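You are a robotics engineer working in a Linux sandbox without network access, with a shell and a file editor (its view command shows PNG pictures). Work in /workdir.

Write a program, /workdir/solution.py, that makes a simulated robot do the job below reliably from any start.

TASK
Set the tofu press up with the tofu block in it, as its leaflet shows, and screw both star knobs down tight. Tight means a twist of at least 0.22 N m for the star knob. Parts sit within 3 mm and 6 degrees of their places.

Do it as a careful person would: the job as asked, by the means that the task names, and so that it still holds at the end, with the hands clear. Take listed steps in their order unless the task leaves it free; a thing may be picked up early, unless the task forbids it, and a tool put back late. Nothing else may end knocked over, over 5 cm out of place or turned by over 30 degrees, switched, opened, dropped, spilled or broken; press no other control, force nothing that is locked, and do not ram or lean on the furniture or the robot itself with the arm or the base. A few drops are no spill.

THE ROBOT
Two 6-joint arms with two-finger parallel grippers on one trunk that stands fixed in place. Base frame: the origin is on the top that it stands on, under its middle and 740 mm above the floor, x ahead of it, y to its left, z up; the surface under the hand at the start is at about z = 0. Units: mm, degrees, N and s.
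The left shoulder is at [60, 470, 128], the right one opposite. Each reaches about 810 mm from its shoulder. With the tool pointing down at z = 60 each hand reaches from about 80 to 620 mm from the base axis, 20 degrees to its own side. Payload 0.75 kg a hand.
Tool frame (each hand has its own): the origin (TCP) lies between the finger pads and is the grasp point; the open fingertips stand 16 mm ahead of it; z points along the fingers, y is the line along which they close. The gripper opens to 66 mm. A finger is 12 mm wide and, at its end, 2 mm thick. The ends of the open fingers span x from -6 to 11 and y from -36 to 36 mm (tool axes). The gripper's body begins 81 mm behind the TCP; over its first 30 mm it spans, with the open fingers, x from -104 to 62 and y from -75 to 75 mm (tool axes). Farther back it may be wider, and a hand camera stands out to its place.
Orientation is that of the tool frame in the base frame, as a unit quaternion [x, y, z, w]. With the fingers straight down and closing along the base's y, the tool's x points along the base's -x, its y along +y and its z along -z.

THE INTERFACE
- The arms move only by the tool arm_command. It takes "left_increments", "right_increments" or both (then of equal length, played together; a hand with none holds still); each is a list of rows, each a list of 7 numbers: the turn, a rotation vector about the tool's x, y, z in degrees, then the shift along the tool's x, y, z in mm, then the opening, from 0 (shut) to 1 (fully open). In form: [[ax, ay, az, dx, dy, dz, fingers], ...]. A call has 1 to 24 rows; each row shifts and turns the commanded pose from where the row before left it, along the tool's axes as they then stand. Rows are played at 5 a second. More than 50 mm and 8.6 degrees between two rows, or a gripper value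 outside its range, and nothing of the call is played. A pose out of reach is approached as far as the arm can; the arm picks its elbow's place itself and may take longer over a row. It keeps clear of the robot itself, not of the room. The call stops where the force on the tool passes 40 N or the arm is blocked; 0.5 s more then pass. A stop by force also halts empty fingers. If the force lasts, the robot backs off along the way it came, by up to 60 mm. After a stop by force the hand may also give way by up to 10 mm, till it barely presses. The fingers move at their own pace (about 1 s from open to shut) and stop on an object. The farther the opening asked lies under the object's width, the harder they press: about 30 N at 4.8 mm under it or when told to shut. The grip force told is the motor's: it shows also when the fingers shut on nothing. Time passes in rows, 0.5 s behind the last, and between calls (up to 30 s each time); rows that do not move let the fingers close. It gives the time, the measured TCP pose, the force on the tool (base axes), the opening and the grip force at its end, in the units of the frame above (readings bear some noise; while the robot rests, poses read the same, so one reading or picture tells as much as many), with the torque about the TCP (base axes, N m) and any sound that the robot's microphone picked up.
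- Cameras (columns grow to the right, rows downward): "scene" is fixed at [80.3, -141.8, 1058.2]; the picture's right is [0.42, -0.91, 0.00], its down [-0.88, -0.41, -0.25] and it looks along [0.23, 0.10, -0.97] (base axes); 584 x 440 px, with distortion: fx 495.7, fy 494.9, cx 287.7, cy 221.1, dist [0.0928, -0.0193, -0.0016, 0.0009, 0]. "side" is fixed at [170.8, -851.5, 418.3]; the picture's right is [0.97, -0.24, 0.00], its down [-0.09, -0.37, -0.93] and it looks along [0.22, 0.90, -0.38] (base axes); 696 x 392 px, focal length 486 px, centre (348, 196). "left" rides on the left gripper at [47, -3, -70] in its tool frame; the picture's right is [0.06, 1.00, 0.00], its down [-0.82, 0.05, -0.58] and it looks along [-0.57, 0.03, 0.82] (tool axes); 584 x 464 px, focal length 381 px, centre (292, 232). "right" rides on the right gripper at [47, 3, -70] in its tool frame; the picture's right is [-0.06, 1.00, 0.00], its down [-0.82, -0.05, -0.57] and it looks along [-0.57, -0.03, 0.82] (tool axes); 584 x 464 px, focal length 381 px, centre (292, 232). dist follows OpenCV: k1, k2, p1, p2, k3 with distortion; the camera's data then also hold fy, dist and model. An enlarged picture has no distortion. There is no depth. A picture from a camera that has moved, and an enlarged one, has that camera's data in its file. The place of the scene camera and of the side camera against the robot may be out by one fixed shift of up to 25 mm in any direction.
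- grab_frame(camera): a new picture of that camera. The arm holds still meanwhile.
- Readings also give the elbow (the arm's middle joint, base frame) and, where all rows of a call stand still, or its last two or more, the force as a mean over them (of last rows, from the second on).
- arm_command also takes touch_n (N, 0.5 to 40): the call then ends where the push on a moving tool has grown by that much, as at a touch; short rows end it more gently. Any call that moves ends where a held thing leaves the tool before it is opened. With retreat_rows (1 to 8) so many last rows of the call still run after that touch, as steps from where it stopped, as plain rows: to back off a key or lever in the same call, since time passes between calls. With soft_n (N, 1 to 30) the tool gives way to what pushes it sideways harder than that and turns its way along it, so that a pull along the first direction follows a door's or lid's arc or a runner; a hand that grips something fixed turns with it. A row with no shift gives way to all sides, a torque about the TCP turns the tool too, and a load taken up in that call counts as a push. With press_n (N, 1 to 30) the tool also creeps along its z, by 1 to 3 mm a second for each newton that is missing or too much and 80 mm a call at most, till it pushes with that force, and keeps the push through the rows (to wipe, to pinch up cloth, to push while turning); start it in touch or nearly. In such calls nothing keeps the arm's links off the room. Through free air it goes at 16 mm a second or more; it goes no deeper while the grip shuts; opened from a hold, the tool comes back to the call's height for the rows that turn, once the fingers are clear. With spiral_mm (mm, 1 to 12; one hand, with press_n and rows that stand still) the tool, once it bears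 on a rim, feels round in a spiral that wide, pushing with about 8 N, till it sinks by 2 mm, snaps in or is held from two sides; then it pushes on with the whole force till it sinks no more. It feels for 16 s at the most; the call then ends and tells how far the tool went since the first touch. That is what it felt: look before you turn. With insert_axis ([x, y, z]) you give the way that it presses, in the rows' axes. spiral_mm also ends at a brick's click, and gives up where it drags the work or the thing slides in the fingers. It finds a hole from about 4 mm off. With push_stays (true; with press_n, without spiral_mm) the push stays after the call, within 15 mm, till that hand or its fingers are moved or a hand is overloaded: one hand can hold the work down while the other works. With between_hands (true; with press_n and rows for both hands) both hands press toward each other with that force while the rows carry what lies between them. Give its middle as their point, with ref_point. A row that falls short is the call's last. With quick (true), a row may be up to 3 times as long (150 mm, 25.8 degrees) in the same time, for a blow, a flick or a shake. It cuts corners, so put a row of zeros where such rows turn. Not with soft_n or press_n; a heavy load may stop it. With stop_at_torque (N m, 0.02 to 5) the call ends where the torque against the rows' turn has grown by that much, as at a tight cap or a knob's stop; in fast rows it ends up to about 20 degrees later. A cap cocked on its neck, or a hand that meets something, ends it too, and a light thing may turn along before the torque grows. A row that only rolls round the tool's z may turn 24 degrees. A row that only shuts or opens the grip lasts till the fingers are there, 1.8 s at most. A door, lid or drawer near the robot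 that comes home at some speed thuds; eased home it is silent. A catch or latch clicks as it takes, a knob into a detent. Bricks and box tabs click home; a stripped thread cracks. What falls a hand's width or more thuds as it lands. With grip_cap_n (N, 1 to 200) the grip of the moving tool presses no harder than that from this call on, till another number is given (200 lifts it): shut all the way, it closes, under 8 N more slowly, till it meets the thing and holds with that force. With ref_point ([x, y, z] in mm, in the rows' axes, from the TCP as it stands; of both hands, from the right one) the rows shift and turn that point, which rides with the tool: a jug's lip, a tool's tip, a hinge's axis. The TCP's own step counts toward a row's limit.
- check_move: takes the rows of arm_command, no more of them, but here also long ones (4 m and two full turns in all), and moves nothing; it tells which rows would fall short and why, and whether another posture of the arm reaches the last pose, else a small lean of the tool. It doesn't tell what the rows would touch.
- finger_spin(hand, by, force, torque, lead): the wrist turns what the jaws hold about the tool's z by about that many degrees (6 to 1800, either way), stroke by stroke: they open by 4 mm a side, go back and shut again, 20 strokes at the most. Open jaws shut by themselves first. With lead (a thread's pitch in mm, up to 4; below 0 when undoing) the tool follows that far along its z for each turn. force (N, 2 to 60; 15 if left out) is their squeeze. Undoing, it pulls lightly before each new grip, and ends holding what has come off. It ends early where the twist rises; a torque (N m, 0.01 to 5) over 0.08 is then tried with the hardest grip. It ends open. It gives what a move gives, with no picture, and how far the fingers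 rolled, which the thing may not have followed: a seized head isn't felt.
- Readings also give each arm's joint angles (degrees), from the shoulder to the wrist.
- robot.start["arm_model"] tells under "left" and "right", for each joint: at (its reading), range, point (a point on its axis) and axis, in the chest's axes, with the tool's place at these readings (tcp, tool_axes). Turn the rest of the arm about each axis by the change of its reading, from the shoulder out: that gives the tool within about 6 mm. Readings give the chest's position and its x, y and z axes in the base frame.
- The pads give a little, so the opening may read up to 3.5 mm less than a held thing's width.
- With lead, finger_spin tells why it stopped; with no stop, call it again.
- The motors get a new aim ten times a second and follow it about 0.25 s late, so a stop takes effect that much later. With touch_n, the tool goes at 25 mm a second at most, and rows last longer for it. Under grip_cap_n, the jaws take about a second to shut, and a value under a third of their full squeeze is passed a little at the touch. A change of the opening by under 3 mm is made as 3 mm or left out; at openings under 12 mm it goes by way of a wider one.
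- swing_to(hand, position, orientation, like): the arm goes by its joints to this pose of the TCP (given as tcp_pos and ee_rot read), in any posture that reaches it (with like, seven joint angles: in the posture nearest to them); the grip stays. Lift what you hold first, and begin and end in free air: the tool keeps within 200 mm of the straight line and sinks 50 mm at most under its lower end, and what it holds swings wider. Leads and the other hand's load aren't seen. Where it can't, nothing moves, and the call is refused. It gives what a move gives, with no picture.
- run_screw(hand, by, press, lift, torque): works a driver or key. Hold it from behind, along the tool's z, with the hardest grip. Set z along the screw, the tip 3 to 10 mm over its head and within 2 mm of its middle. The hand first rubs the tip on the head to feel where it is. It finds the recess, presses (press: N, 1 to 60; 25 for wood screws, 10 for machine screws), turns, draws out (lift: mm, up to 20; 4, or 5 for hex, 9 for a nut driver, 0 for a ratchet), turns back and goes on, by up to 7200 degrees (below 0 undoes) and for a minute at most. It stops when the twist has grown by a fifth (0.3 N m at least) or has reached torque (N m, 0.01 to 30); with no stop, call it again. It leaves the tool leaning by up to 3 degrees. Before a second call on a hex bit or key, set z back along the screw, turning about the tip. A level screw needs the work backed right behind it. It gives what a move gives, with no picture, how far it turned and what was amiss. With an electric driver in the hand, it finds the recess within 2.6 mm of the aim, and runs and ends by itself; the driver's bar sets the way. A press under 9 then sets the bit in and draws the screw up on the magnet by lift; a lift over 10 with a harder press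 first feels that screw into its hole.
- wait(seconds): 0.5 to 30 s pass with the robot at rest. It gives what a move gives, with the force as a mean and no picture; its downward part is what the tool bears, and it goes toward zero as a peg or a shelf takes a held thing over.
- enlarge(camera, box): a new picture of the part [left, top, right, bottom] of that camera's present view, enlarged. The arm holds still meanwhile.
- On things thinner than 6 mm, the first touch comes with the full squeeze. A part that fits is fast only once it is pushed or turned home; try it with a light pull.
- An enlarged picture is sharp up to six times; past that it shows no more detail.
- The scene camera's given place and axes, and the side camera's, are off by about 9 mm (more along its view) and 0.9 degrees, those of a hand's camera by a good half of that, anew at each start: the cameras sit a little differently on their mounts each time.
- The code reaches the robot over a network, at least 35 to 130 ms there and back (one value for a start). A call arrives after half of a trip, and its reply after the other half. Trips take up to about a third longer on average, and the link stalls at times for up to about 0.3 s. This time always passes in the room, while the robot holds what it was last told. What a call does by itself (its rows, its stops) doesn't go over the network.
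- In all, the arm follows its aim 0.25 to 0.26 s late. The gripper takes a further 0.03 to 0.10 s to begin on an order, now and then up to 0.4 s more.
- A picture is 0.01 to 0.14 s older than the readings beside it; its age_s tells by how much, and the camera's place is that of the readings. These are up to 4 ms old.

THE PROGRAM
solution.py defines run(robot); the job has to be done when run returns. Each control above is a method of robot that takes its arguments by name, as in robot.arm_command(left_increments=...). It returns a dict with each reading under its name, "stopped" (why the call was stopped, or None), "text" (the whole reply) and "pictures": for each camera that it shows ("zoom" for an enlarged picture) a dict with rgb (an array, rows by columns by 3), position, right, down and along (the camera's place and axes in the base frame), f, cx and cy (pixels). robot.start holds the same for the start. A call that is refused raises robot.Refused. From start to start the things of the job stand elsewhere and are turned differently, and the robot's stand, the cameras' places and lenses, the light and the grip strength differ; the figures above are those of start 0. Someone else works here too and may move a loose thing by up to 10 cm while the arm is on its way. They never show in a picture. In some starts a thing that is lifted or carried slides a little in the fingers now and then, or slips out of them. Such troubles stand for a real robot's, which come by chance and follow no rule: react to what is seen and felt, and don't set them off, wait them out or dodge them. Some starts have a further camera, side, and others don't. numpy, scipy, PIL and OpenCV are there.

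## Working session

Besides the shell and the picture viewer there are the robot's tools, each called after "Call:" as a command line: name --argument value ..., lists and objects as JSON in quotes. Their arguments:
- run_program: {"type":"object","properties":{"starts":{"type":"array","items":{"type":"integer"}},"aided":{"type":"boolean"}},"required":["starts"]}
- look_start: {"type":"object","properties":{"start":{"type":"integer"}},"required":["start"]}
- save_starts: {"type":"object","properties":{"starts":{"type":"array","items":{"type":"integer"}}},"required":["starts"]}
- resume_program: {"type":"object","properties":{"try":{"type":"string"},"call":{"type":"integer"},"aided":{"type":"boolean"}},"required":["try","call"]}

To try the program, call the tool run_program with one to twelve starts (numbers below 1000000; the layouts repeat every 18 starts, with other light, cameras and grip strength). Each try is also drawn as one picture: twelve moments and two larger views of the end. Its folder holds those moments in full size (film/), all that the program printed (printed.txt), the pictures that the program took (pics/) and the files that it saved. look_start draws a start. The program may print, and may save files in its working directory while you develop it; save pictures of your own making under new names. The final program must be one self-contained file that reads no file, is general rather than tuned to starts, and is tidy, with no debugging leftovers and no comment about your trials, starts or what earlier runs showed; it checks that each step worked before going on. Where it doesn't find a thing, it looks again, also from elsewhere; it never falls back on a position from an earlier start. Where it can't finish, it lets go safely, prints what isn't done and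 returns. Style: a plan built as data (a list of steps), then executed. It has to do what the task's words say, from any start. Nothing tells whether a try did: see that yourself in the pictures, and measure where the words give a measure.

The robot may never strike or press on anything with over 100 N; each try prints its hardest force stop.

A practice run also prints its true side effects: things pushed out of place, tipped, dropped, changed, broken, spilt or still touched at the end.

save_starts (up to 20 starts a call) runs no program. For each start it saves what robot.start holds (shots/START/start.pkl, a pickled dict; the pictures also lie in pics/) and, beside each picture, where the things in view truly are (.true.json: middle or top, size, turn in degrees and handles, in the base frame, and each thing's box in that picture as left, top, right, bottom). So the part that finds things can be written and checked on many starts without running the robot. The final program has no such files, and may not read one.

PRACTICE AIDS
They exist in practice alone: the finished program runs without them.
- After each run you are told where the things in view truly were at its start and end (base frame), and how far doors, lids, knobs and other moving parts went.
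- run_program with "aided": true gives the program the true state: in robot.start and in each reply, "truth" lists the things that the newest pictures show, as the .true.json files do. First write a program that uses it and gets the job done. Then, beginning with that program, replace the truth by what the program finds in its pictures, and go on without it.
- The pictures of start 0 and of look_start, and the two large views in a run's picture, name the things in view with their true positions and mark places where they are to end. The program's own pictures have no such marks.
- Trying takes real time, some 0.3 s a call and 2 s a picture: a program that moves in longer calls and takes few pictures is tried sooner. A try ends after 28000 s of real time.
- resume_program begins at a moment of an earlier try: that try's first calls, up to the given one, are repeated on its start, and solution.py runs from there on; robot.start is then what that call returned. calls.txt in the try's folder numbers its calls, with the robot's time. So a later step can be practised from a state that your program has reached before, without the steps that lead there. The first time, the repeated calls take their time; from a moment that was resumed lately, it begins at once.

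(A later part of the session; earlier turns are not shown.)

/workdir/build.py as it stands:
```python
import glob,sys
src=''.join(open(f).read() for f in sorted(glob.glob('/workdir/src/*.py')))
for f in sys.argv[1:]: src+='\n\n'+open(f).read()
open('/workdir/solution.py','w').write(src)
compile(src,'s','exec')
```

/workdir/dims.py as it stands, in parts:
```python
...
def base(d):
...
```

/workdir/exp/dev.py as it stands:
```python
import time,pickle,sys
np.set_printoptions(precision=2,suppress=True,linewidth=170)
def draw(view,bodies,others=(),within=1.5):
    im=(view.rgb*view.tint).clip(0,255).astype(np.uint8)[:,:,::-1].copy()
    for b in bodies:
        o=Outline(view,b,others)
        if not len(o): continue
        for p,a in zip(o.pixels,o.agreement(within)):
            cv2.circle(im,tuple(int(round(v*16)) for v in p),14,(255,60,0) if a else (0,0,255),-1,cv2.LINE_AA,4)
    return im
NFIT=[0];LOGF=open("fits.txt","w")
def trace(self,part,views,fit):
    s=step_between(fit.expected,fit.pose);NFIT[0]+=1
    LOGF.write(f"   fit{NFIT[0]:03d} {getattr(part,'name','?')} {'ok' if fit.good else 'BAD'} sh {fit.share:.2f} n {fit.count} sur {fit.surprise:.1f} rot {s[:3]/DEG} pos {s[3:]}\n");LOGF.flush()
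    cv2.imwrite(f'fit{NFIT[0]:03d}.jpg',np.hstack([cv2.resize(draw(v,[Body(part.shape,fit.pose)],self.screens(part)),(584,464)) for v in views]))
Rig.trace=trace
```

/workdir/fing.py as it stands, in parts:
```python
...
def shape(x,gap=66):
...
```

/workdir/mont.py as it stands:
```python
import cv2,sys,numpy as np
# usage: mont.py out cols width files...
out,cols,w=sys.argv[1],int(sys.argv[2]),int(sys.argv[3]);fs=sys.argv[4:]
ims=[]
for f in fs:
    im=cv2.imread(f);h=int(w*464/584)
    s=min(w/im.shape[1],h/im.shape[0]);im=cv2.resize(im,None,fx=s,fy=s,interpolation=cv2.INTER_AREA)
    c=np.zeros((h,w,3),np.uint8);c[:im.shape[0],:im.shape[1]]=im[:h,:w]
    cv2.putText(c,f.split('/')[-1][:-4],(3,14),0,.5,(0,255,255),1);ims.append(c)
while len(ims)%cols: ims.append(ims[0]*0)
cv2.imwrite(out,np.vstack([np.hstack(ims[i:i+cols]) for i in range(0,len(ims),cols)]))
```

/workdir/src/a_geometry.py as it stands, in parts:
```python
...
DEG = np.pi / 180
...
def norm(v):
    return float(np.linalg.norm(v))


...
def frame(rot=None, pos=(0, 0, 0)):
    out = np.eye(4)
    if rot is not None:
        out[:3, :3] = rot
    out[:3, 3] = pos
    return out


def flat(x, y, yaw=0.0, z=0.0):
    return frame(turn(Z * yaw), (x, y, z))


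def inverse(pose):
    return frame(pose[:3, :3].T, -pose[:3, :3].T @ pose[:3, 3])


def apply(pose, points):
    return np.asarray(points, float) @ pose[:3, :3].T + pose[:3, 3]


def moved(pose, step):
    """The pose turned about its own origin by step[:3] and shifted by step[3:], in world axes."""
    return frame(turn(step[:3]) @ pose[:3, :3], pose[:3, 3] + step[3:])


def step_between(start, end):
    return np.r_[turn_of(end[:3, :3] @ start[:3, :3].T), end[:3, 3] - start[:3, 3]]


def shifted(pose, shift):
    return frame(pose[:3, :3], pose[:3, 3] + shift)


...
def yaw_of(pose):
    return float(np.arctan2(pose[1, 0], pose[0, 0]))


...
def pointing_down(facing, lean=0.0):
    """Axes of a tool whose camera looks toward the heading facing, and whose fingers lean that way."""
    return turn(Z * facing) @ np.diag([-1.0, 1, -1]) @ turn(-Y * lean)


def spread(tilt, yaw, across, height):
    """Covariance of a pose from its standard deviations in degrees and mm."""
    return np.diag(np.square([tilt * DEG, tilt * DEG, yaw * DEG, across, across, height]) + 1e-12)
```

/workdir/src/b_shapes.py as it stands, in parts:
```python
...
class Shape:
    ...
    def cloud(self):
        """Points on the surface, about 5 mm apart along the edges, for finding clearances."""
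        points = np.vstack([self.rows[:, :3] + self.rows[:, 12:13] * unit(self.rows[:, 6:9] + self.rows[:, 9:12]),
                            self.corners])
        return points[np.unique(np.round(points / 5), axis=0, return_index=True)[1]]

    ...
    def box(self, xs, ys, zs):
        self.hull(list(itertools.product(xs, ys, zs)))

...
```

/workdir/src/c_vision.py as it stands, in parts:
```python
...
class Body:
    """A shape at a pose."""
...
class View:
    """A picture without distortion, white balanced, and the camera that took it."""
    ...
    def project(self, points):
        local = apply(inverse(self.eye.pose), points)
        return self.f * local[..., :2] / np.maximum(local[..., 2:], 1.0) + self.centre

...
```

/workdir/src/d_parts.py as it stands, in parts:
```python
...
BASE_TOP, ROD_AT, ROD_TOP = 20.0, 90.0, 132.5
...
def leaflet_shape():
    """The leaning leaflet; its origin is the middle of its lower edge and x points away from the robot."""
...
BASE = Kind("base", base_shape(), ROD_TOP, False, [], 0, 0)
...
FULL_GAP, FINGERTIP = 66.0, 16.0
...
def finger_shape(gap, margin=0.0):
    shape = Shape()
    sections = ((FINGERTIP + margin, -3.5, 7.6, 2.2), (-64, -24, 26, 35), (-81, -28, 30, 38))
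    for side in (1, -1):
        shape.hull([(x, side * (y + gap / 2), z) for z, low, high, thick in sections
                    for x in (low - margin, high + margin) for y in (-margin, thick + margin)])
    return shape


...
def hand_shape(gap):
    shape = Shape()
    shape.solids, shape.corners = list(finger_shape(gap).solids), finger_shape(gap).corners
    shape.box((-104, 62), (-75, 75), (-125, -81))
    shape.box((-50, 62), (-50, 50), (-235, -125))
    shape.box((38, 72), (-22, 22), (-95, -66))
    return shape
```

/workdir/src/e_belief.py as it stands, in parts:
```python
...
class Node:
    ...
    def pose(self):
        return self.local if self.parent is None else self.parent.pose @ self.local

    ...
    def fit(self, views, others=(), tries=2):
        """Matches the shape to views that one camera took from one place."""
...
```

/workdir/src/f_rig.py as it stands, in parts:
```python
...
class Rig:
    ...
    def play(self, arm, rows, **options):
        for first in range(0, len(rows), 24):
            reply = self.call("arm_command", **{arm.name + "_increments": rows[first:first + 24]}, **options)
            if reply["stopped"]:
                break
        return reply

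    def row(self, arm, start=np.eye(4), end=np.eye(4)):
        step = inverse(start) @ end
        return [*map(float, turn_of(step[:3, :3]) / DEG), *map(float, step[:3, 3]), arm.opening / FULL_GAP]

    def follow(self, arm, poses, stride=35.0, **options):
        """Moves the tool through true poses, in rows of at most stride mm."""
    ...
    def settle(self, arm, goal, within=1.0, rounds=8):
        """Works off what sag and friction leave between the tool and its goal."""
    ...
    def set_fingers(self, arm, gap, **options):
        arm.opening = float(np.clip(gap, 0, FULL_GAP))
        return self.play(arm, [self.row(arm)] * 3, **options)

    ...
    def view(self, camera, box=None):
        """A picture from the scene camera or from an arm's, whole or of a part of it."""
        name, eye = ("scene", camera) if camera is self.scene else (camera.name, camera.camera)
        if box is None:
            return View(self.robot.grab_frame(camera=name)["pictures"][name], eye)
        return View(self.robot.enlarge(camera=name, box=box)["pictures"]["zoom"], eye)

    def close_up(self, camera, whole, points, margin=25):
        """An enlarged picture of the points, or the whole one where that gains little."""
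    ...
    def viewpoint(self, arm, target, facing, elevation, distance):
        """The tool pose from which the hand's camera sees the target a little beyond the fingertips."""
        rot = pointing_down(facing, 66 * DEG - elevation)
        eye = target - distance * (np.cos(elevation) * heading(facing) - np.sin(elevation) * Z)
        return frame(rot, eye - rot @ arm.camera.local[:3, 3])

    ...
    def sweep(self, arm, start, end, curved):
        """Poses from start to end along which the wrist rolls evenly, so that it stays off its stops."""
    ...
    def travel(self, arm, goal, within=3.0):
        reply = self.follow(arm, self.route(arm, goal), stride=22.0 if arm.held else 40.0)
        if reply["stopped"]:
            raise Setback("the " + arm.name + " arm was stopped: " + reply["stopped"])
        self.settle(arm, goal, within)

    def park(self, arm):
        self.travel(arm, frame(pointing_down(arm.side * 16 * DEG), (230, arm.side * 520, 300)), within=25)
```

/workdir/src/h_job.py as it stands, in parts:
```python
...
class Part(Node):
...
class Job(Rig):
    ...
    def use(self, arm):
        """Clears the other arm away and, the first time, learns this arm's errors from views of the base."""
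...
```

View /workdir/tmp/m.png

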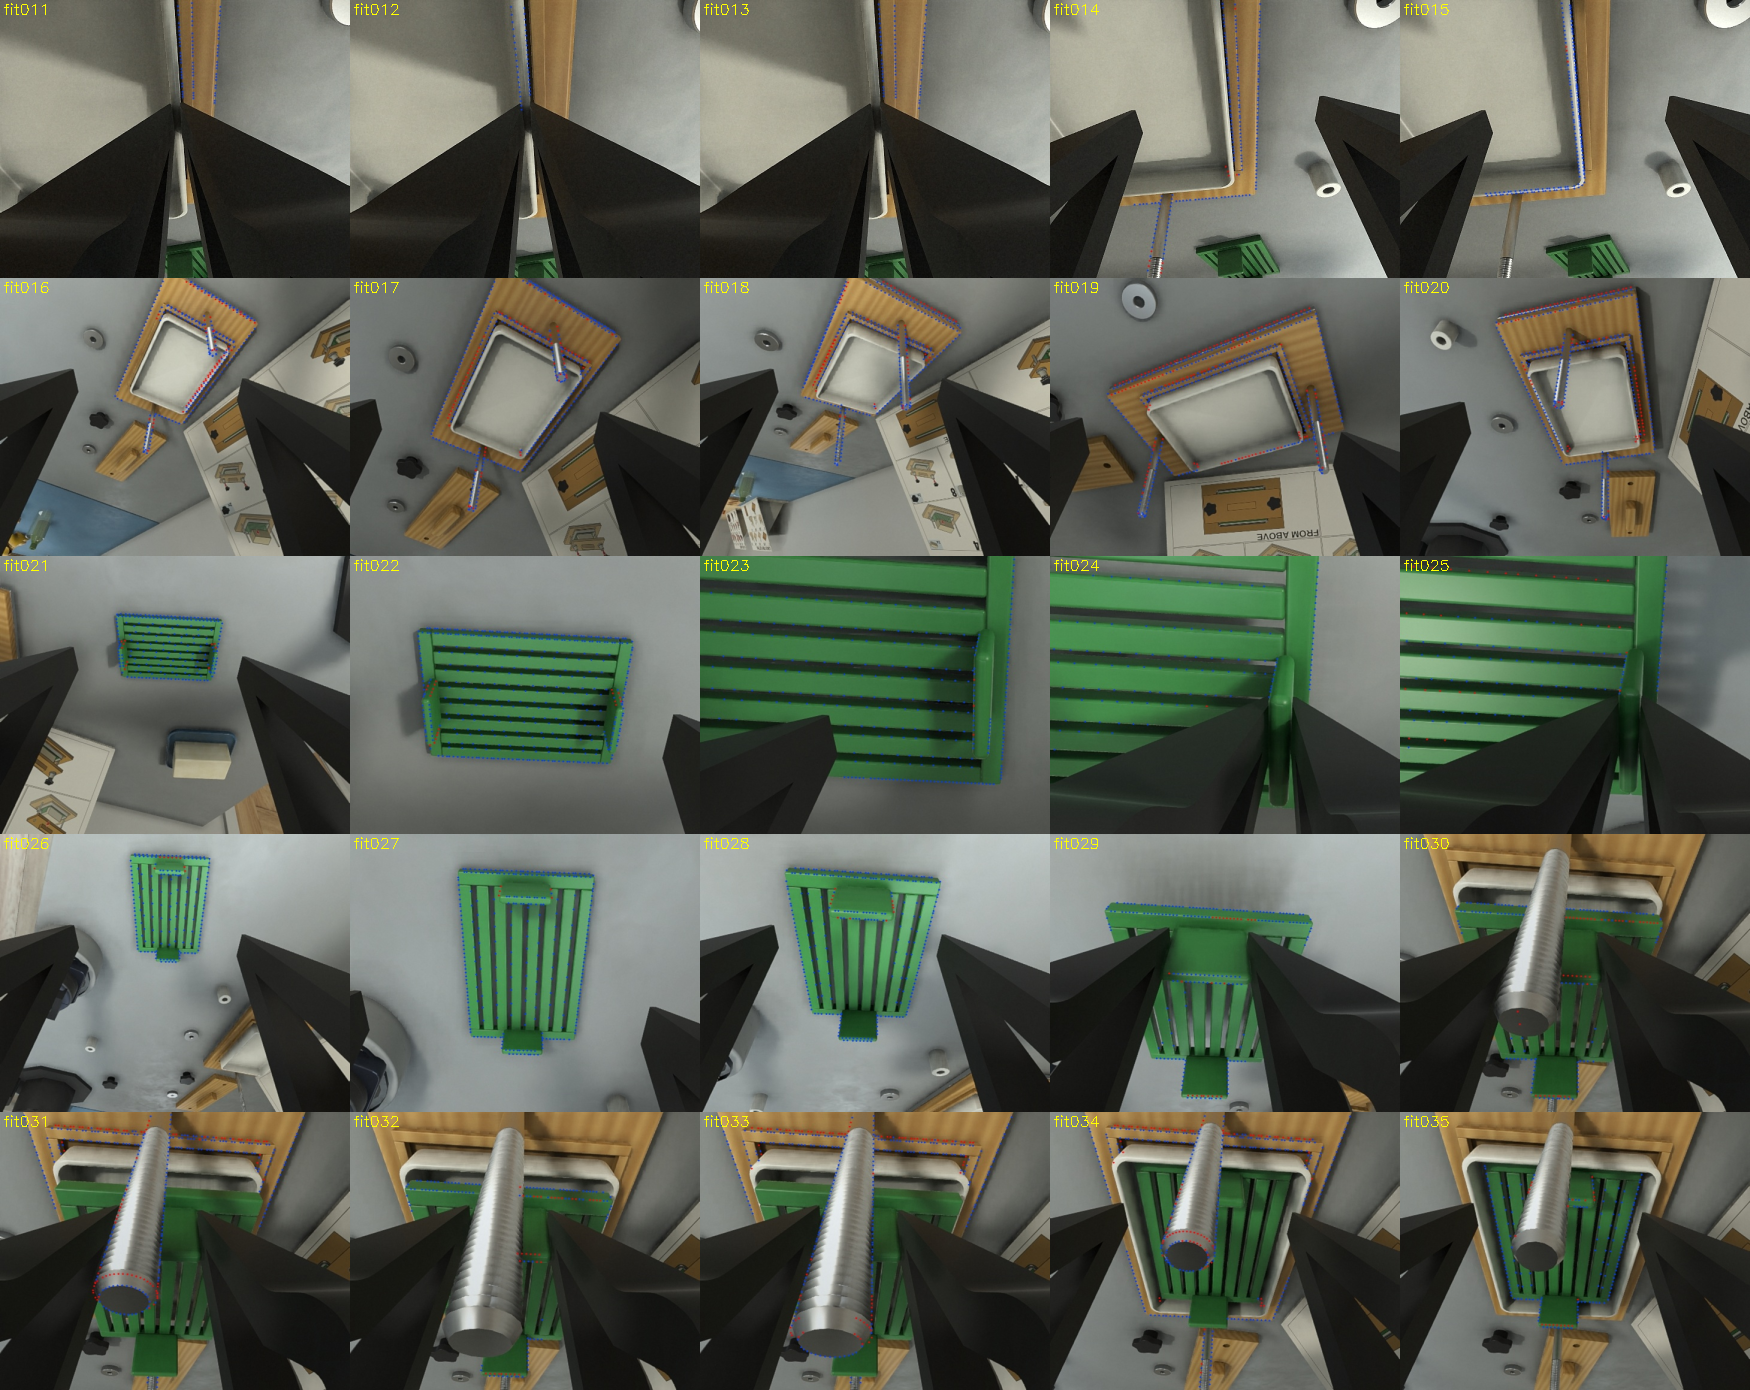

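```bash
cd /workdir && cat > exp/e6.py <<'E'
def truth(r,name):
    t=r['truth'];t=t['things'] if isinstance(t,dict) else t
    return [flat(x['centre'][0],x['centre'][1],x['yaw']*DEG,x['foot_top_z'][0]) for x in t if x['name']==name]
def run(robot):
    g=Job(robot)
    for a in g.arms: a.fingers.fit([View(robot.start['pictures'][a.name],a.camera)]).accept()
    for a in g.arms:
        g.follow(a,[shifted(a.pose,Z*40)]);g.park(a)
    r=robot.grab_frame(camera='scene')
    for T in truth(r,'press base'): g.parts.append(Part(g.belief,BASE,T,spread(.05,2,8,.4)))
    g.base=g.parts[0]
    for T in truth(r,'tofu press leaflet'): g.fixtures.append(Body(leaflet_shape(),T@flat(0,0,90*DEG)@flat(-96,0)))
    L,a=g.arms;g.use(L);g.use(a)
    c=np.array([260,-110,330.]);g.travel(a,frame(pointing_down(0),c-Z*80))
    g.follow(L,g.sweep(L,L.pose,g.viewpoint(L,c-Z*60,-75*DEG,12*DEG,330),False));out=[]
    for k,(f,gap) in enumerate([(15,66),(-75,66),(105,20),(-30,20)]):
        g.set_fingers(a,gap);g.travel(a,frame(pointing_down(f*DEG),c-Z*80));w=g.view(L)
        v=g.close_up(L,w,apply(a.pose,hand_shape(66).cloud[hand_shape(66).cloud[:,2]>-130]),10);im=draw(v,[])
        for z in (-70,-81,-100,-120):
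            for t in range(-110,111,10):
                q=v.project(apply(a.pose,[t,0,z] if k in(0,3) else [0,t,z]));cv2.circle(im,tuple(int(x) for x in q),2 if t%50==0 else 1,(0,255,255) if t>0 else (0,0,255),-1)
        cv2.imwrite(f'hand{k}.png',im)
    g.park(L)
    rod=min([apply(g.base.pose,[s*ROD_AT,0,ROD_TOP]) for s in(1,-1)],key=lambda p:norm(p-a.shoulder))
    f=yaw_of(g.base.pose)+np.pi/2;f+=np.pi*(np.cos(f)<0);R=pointing_down(f)
    g.travel(a,frame(R,rod+Z*40));g.set_fingers(a,14)
    sg=np.sign((R.T@(g.base.pose[:3,3]-rod))[1])
    for x,y in [(0,0),(30,0),(40,0),(50,0),(60,0),(68,0),(50,22),(50,32),(33,30),(33,50),(0,55),(0,70),(-33,50),(-33,30),(-35,0),(-50,0),(-65,0),(-85,0),(-100,0),(-85,22),(-85,32),(-55,32),(0,22),(0,30),(0,38),(0,46),(20,20),(27,20),(-20,20),(-27,20)]:
        p=rod-R@[x,y*sg,0];g.follow(a,[frame(R,np.r_[a.pose[:2,3],rod[2]+30])],20);g.follow(a,[frame(R,p+Z*30)],20);g.settle(a,frame(R,p+Z*25),1.5,3)
        r=g.follow(a,[frame(R,p-Z*(88 if y<12 else 108))],10,touch_n=6)
        print((x,y),apply(inverse(a.pose),rod).round(0),(r['stopped'] or '')[:12],a.force.round(0))
    g.follow(a,[shifted(a.pose,Z*130)]);print(' '*2500)
E
python3 build.py exp/dev.py exp/e6.py
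```

```text
(no output)
```

Call:
run_program --starts '[10]' --aided true

```text
start 10: the program ran to its end; ended at 367 s after 209 calls; force stops 0; side effects: none; picture: runs/010_start10/film.png
truly, at the start (base frame, mm): press base middle [223.0, 10.0, 66.0], turned 76.0 degrees; drip pan middle [278.0, 260.0, 11.0], turned 179.0 degrees; draining grid middle [74.0, 250.0, 19.0], turned 145.0 degrees; tofu block middle [269.0, 453.0, 25.0], turned -120.0 degrees; pressing board middle [399.0, -330.0, 17.0], turned -12.0 degrees; steel collar middle [199.0, -269.0, 4.0], turned 71.0 degrees; spacer sleeve middle [168.0, -316.0, 12.0], turned 62.0 degrees; steel collar middle [33.0, -185.0, 4.0], turned -155.0 degrees; spacer sleeve middle [88.0, -115.0, 12.0], turned 42.0 degrees; star knob middle [355.0, -88.0, 11.0], turned 87.0 degrees; star knob middle [206.0, -454.0, 11.0], turned 139.0 degrees; tofu dish middle [269.0, 453.0, 5.0], turned -120.0 degrees; light switch rocker middle [634.0, 450.0, 453.0], turned to 7.0 degrees (shut -7.0, open 7.0)
truly, at the end (base frame, mm): press base middle [223.0, 10.0, 66.0], turned 76.0 degrees; drip pan middle [278.0, 260.0, 11.0], turned 179.0 degrees; draining grid middle [74.0, 250.0, 19.0], turned 145.0 degrees; tofu block middle [269.0, 453.0, 25.0], turned -120.0 degrees; pressing board middle [399.0, -330.0, 17.0], turned -12.0 degrees; steel collar middle [199.0, -269.0, 4.0], turned 71.0 degrees; spacer sleeve middle [168.0, -316.0, 12.0], turned 62.0 degrees; steel collar middle [33.0, -185.0, 4.0], turned -155.0 degrees; spacer sleeve middle [88.0, -115.0, 12.0], turned 42.0 degrees; star knob middle [355.0, -88.0, 11.0], turned 87.0 degrees; star knob middle [206.0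, -454.0, 11.0], turned 139.0 degrees; tofu dish middle [269.0, 453.0, 5.0], turned -120.0 degrees; tofu press leaflet middle [526.0, 15.0, 133.0], turned -90.0 degrees; light switch rocker middle [634.0, 450.0, 453.0], turned to 7.0 degrees (shut -7.0, open 7.0)
truly, parts that move: light switch rocker turns from -7 (shut) to 7 (open) degrees: 7 at the start, 7 to 7 on the way, 7 at the end
```

```bash
cd /workdir && sed 's/ *$//' runs/010_start10/printed.txt; python3 mont.py tmp/m.png 2 640 runs/010_start10/hand?.png
```

```text
(0, 0) [  0.   1. -78.] stopped in r [-1. -3. -0.]
(30, 0) [ 30.  -0. -83.] stopped in r [-1.  1.  1.]
(40, 0) [ 39.   0. -81.]  [ 0. -0.  4.]
(50, 0) [ 49.   0. -74.] stopped in r [-0.  0. -0.]
(60, 0) [ 62.   2. -78.]  [ 0. -0.  3.]
(68, 0) [ 69.  -1. -78.]  [0. 0. 1.]
(50, 22) [ 50.  21. -96.] stopped in r [0. 0. 2.]
(50, 32) [ 52.  33. -96.] stopped in r [-1. -3.  1.]
(33, 30) [ 32.  31. -53.] stopped in r [ 1. -1. -3.]
(33, 50) [  35.   49. -100.]  [-0. -0.  1.]
(0, 55) [  1.  55. -79.] stopped in r [-1.  1.  1.]
(0, 70) [  1.  70. -79.] stopped in r [-0.  1.  2.]
(-33, 50) [ -33.   50. -108.]  [0. 0. 2.]
(-33, 30) [-32.  32. -93.] stopped in r [-1. -0.  0.]
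(-35, 0) [-34.  -0. -85.]  [0. 0. 2.]
(-50, 0) [-51.  -0. -79.]  [-0.  0.  2.]
(-65, 0) [-65.   1. -82.]  [ 0. -0.  1.]
(-85, 0) [-85.  -0. -78.]  [1. 1. 2.]
(-100, 0) [-101.   -0.  -78.]  [ 0. -1.  1.]
(-85, 22) [ -85.   18. -101.]  [ 0. -1.  5.]
(-85, 32) [-83.  32. -99.]  [-1. -1.  1.]
(-55, 32) [-54.  32. -97.] stopped in r [-0.  0.  0.]
(0, 22) [  1.  25. -11.] stopped in r [ 0.  0. -2.]
(0, 30) [  1.  29. -54.] stopped in r [ 0. -1.  1.]
(0, 38) [ -1.  40. -66.] stopped in r [-1. -1. -0.]
(0, 46) [  0.  47. -79.] stopped in r [-0. -0.  2.]
(20, 20) [ 22.  21. -28.] stopped in r [ 1. -1. -2.]
(27, 20) [ 32.  21. -94.] stopped in r [ 0.  0. -0.]
(-20, 20) [-27.  20. -46.] stopped in r [-0.  0. -1.]
(-27, 20) [-29.  22. -58.] stopped in r [-1. -1. -2.]
```

View /workdir/tmp/m.png

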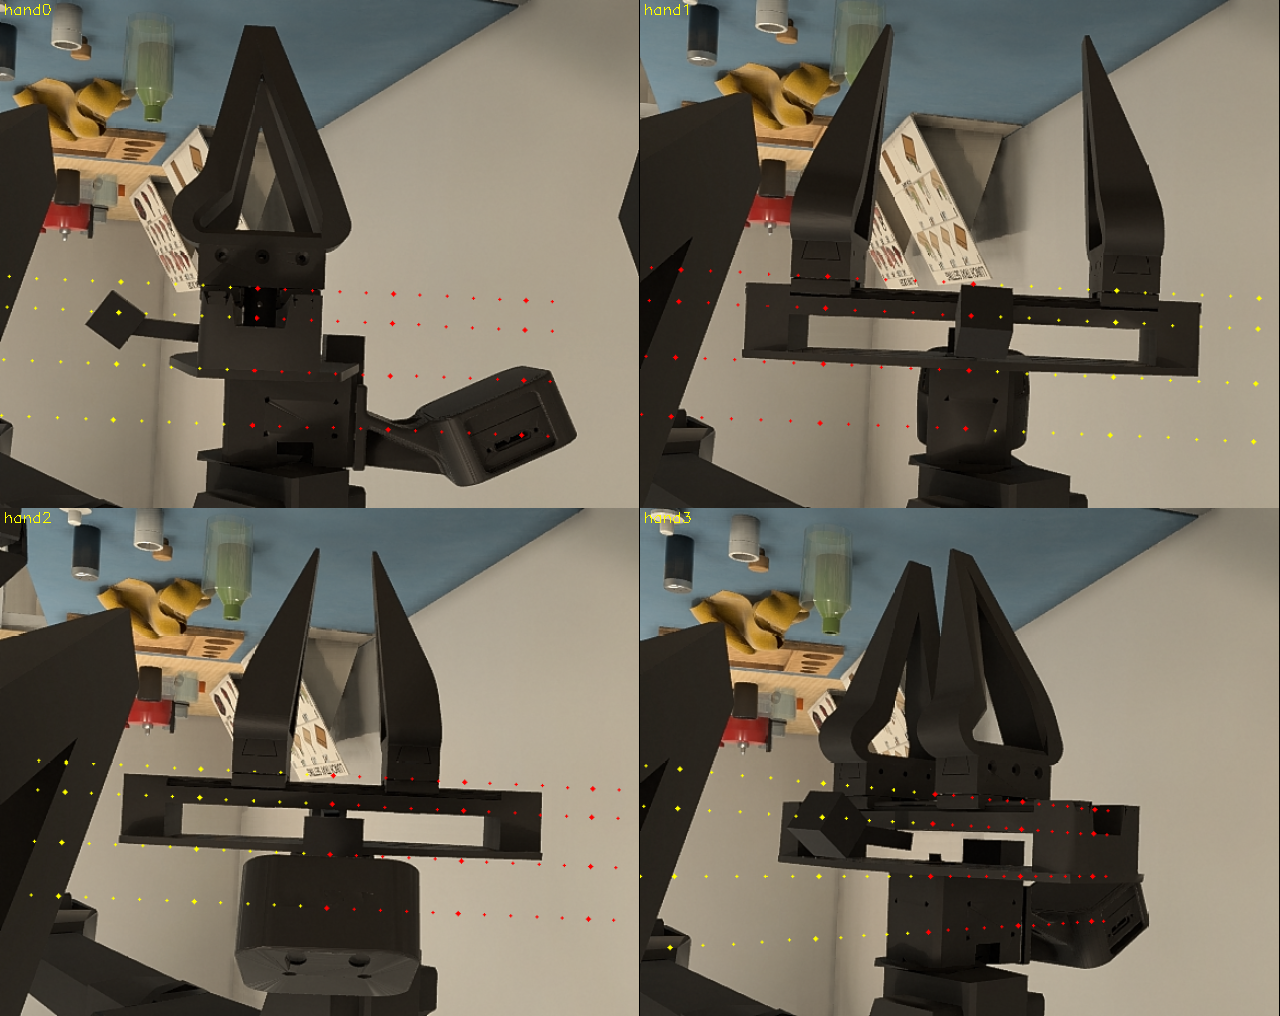

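```bash
cd /workdir && python3 - <<'E'
s=open('src/d_parts.py').read()
s=s.replace("sections = ((FINGERTIP + margin, -3.5, 7.6, 2.2), (-64, -24, 26, 35), (-81, -28, 30, 38))","sections = ((FINGERTIP + margin, -3.5, 7.6, 2.2), (-24, -16.5, 17, 18.5), (-48, -27, 28, 23), (-78, -23, 23, 22))")
a=s.index("    shape.box((-104");
s=s[:a]+'''    shape.box((-22, 22), (-76, 76), (-100, -76))
    shape.box((-32, 32), (-76, 76), (-104, -97))
    shape.box((20, 64), (-14, 14), (-97, -69))
    shape.box((-116, -20), (-23, 23), (-140, -94))
    shape.box((-36, 36), (-36, 36), (-235, -100))
    return shape
'''
open('src/d_parts.py','w').write(s)
E
cat > exp/e7.py <<'E'
def run(robot):
    g=Job(robot);a=g.arms[1]
    g.park(g.arms[0])
    rng=np.random.default_rng(0)
    for P in [(400,-110,170),(250,-300,170)]:
        f=np.arctan2(P[1]+470,P[0]-60);T=frame(pointing_down(f),P);g.travel(a,T)
        for d in [(0,0,10),(0,0,-5),(0,0,10),(0,0,5),(0,0,2),(2,0,0),(0,2,0)]:
            p0=a.read;g.play(a,[[0,0,0,*d,1]]);o=[(inverse(p0)@a.read)[:3,3]]
            for k in range(2): g.play(a,[g.row(a)]);o.append((inverse(p0)@a.read)[:3,3])
            print(d,*o)
        def dither(A,B):
            rows=[];last=np.zeros(6)
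            for k in (1,1,-.8,-.8,.55,.55,-.35,-.35,.18,.18,0,0):
                now=k*np.array([0,B,B,A,A,A*.0]);rows.append([*map(float,now-last),1]);last=now
            return rows
        for mode in ['plain','wait','half','dither']:
            E=[]
            for t in range(5):
                G=moved(T,np.r_[rng.normal(size=3)*.02,rng.normal(size=3)*8]);g.follow(a,[shifted(G,Z*25)]);e=[]
                for it in range(6):
                    step=step_between(a.read,G)*(.6 if mode=='half' and it else 1);rows=[g.row(a,a.read,moved(a.read,step))]
                    g.play(a,rows+([] if mode=='plain' else dither(3,1) if mode=='dither' else [g.row(a)]*3))
                    s=step_between(a.read,G);e.append([norm(s[3:5]),abs(s[5]),abs(s[2])/DEG])
                E.append(e)
            print(mode,'\n',np.sqrt((np.array(E)**2).mean(0)).T)
    print(' '*2500)
E
python3 build.py exp/dev.py exp/e7.py
```

```text
(no output)
```

Call:
run_program --starts '[10]' --aided true

```text
start 10: the program ran to its end; ended at 469 s after 325 calls; force stops 0; side effects: none; picture: runs/011_start10/film.png
truly, at the start (base frame, mm): press base middle [223.0, 10.0, 66.0], turned 76.0 degrees; drip pan middle [278.0, 260.0, 11.0], turned 179.0 degrees; draining grid middle [74.0, 250.0, 19.0], turned 145.0 degrees; tofu block middle [269.0, 453.0, 25.0], turned -120.0 degrees; pressing board middle [399.0, -330.0, 17.0], turned -12.0 degrees; steel collar middle [199.0, -269.0, 4.0], turned 71.0 degrees; spacer sleeve middle [168.0, -316.0, 12.0], turned 62.0 degrees; steel collar middle [33.0, -185.0, 4.0], turned -155.0 degrees; spacer sleeve middle [88.0, -115.0, 12.0], turned 42.0 degrees; star knob middle [355.0, -88.0, 11.0], turned 87.0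 degrees; star knob middle [206.0, -454.0, 11.0], turned 139.0 degrees; tofu dish middle [269.0, 453.0, 5.0], turned -120.0 degrees; light switch rocker middle [634.0, 450.0, 453.0], turned to 7.0 degrees (shut -7.0, open 7.0)
truly, at the end (base frame, mm): press base middle [223.0, 10.0, 66.0], turned 76.0 degrees; drip pan middle [278.0, 260.0, 11.0], turned 179.0 degrees; draining grid middle [74.0, 250.0, 19.0], turned 145.0 degrees; tofu block middle [269.0, 453.0, 25.0], turned -120.0 degrees; pressing board middle [399.0, -330.0, 17.0], turned -12.0 degrees; steel collar middle [199.0, -269.0, 4.0], turned 71.0 degrees; spacer sleeve middle [168.0, -316.0, 12.0], turned 62.0 degrees; steel collar middle [33.0, -185.0, 4.0], turned -155.0 degrees; spacer sleeve middle [88.0, -115.0, 12.0], turned 42.0 degrees; star knob middle [355.0, -88.0, 11.0], turned 87.0 degrees; star knob middle [206.0, -454.0, 11.0], turned 139.0 degrees; tofu dish middle [269.0, 453.0, 5.0], turned -120.0 degrees; light switch rocker middle [634.0, 450.0, 453.0], turned to 7.0 degrees (shut -7.0, open 7.0); tofu press leaflet middle [526.0, 15.0, 133.0], turned -90.0 degrees
truly, parts that move: light switch rocker turns from -7 (shut) to 7 (open) degrees: 7 at the start, 7 to 7 on the way, 7 at the end
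```

```bash
cd /workdir && sed 's/ *$//' $(ls -d runs/*| tail -1)/printed.txt
```

```text
(0, 0, 10) [-2.17 -0.03  6.38] [-2.1  -0.1   6.68] [-2.1  -0.1   6.88]
(0, 0, -5) [ 1.   -0.27 -1.6 ] [ 1.   -0.27 -1.7 ] [ 0.86 -0.27 -1.7 ]
(0, 0, 10) [-1.1   0.21  5.79] [-0.96  0.22  6.09] [-0.96  0.22  6.29]
(0, 0, 5) [-0.5   0.07  3.3 ] [-0.29  0.01  3.9 ] [-0.22  0.08  4.1 ]
(0, 0, 2) [-0.84 -0.16  1.5 ] [-0.84 -0.16  1.7 ] [-0.7  -0.15  1.9 ]
(2, 0, 0) [1.98 0.2  4.4 ] [2.26 0.21 5.2 ] [2.41 0.21 5.3 ]
(0, 2, 0) [0.44 1.36 1.5 ] [0.51 1.44 1.6 ] [0.51 1.44 1.7 ]
plain
 [[1.48 0.84 1.   1.13 0.69 0.75]
 [2.9  1.01 1.14 1.   2.8  3.03]
 [0.26 0.14 0.11 0.15 0.26 0.13]]
wait
 [[2.1  1.05 0.92 0.96 0.92 0.77]
 [3.17 3.15 3.3  2.59 1.5  1.77]
 [0.19 0.17 0.21 0.08 0.1  0.12]]
half
 [[1.41 1.3  0.78 1.07 1.   0.87]
 [3.24 2.76 2.49 2.53 1.62 1.75]
 [0.18 0.19 0.22 0.22 0.19 0.17]]
dither
 [[2.02 1.42 1.07 0.97 1.18 0.88]
 [3.18 4.16 3.48 1.99 1.63 1.75]
 [0.25 0.21 0.16 0.16 0.19 0.2 ]]
(0, 0, 10) [ 2.23 -0.2   8.39] [ 2.37 -0.2   8.69] [ 2.45 -0.14  8.79]
(0, 0, -5) [ 1.91 -0.02 -0.7 ] [ 1.69 -0.08 -0.9 ] [ 1.63 -0.01 -1.1 ]
(0, 0, 10) [-1.87 -0.06  3.99] [-1.8  -0.13  4.29] [-1.73 -0.06  4.39]
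(0, 0, 5) [-0.4  -0.12  3.7 ] [-0.25 -0.13  4.  ] [-0.25 -0.13  4.1 ]
(0, 0, 2) [-0.47 -0.05  2.01] [-0.33 -0.06  2.2 ] [-0.33 -0.06  2.3 ]
(2, 0, 0) [1.37 0.14 1.48] [1.45 0.21 1.58] [1.45 0.21 1.68]
(0, 2, 0) [0.32 2.04 0.3 ] [0.32 2.04 0.3 ] [0.4 2.1 0.4]
plain
 [[1.64 0.82 1.   1.32 0.89 0.73]
 [5.83 0.93 0.87 0.92 0.89 0.92]
 [0.21 0.2  0.18 0.08 0.13 0.15]]
wait
 [[2.44 1.05 0.75 0.98 0.87 0.84]
 [7.06 0.62 0.95 1.51 1.27 1.05]
 [0.17 0.14 0.14 0.09 0.07 0.07]]
half
 [[1.47 1.18 0.9  0.55 0.64 0.41]
 [4.97 3.19 1.86 0.98 0.47 0.84]
 [0.17 0.2  0.05 0.1  0.08 0.11]]
dither
 [[2.77 0.52 1.03 1.01 1.21 0.93]
 [4.3  1.09 1.17 1.46 0.95 0.43]
 [0.11 0.19 0.31 0.19 0.18 0.17]]
```

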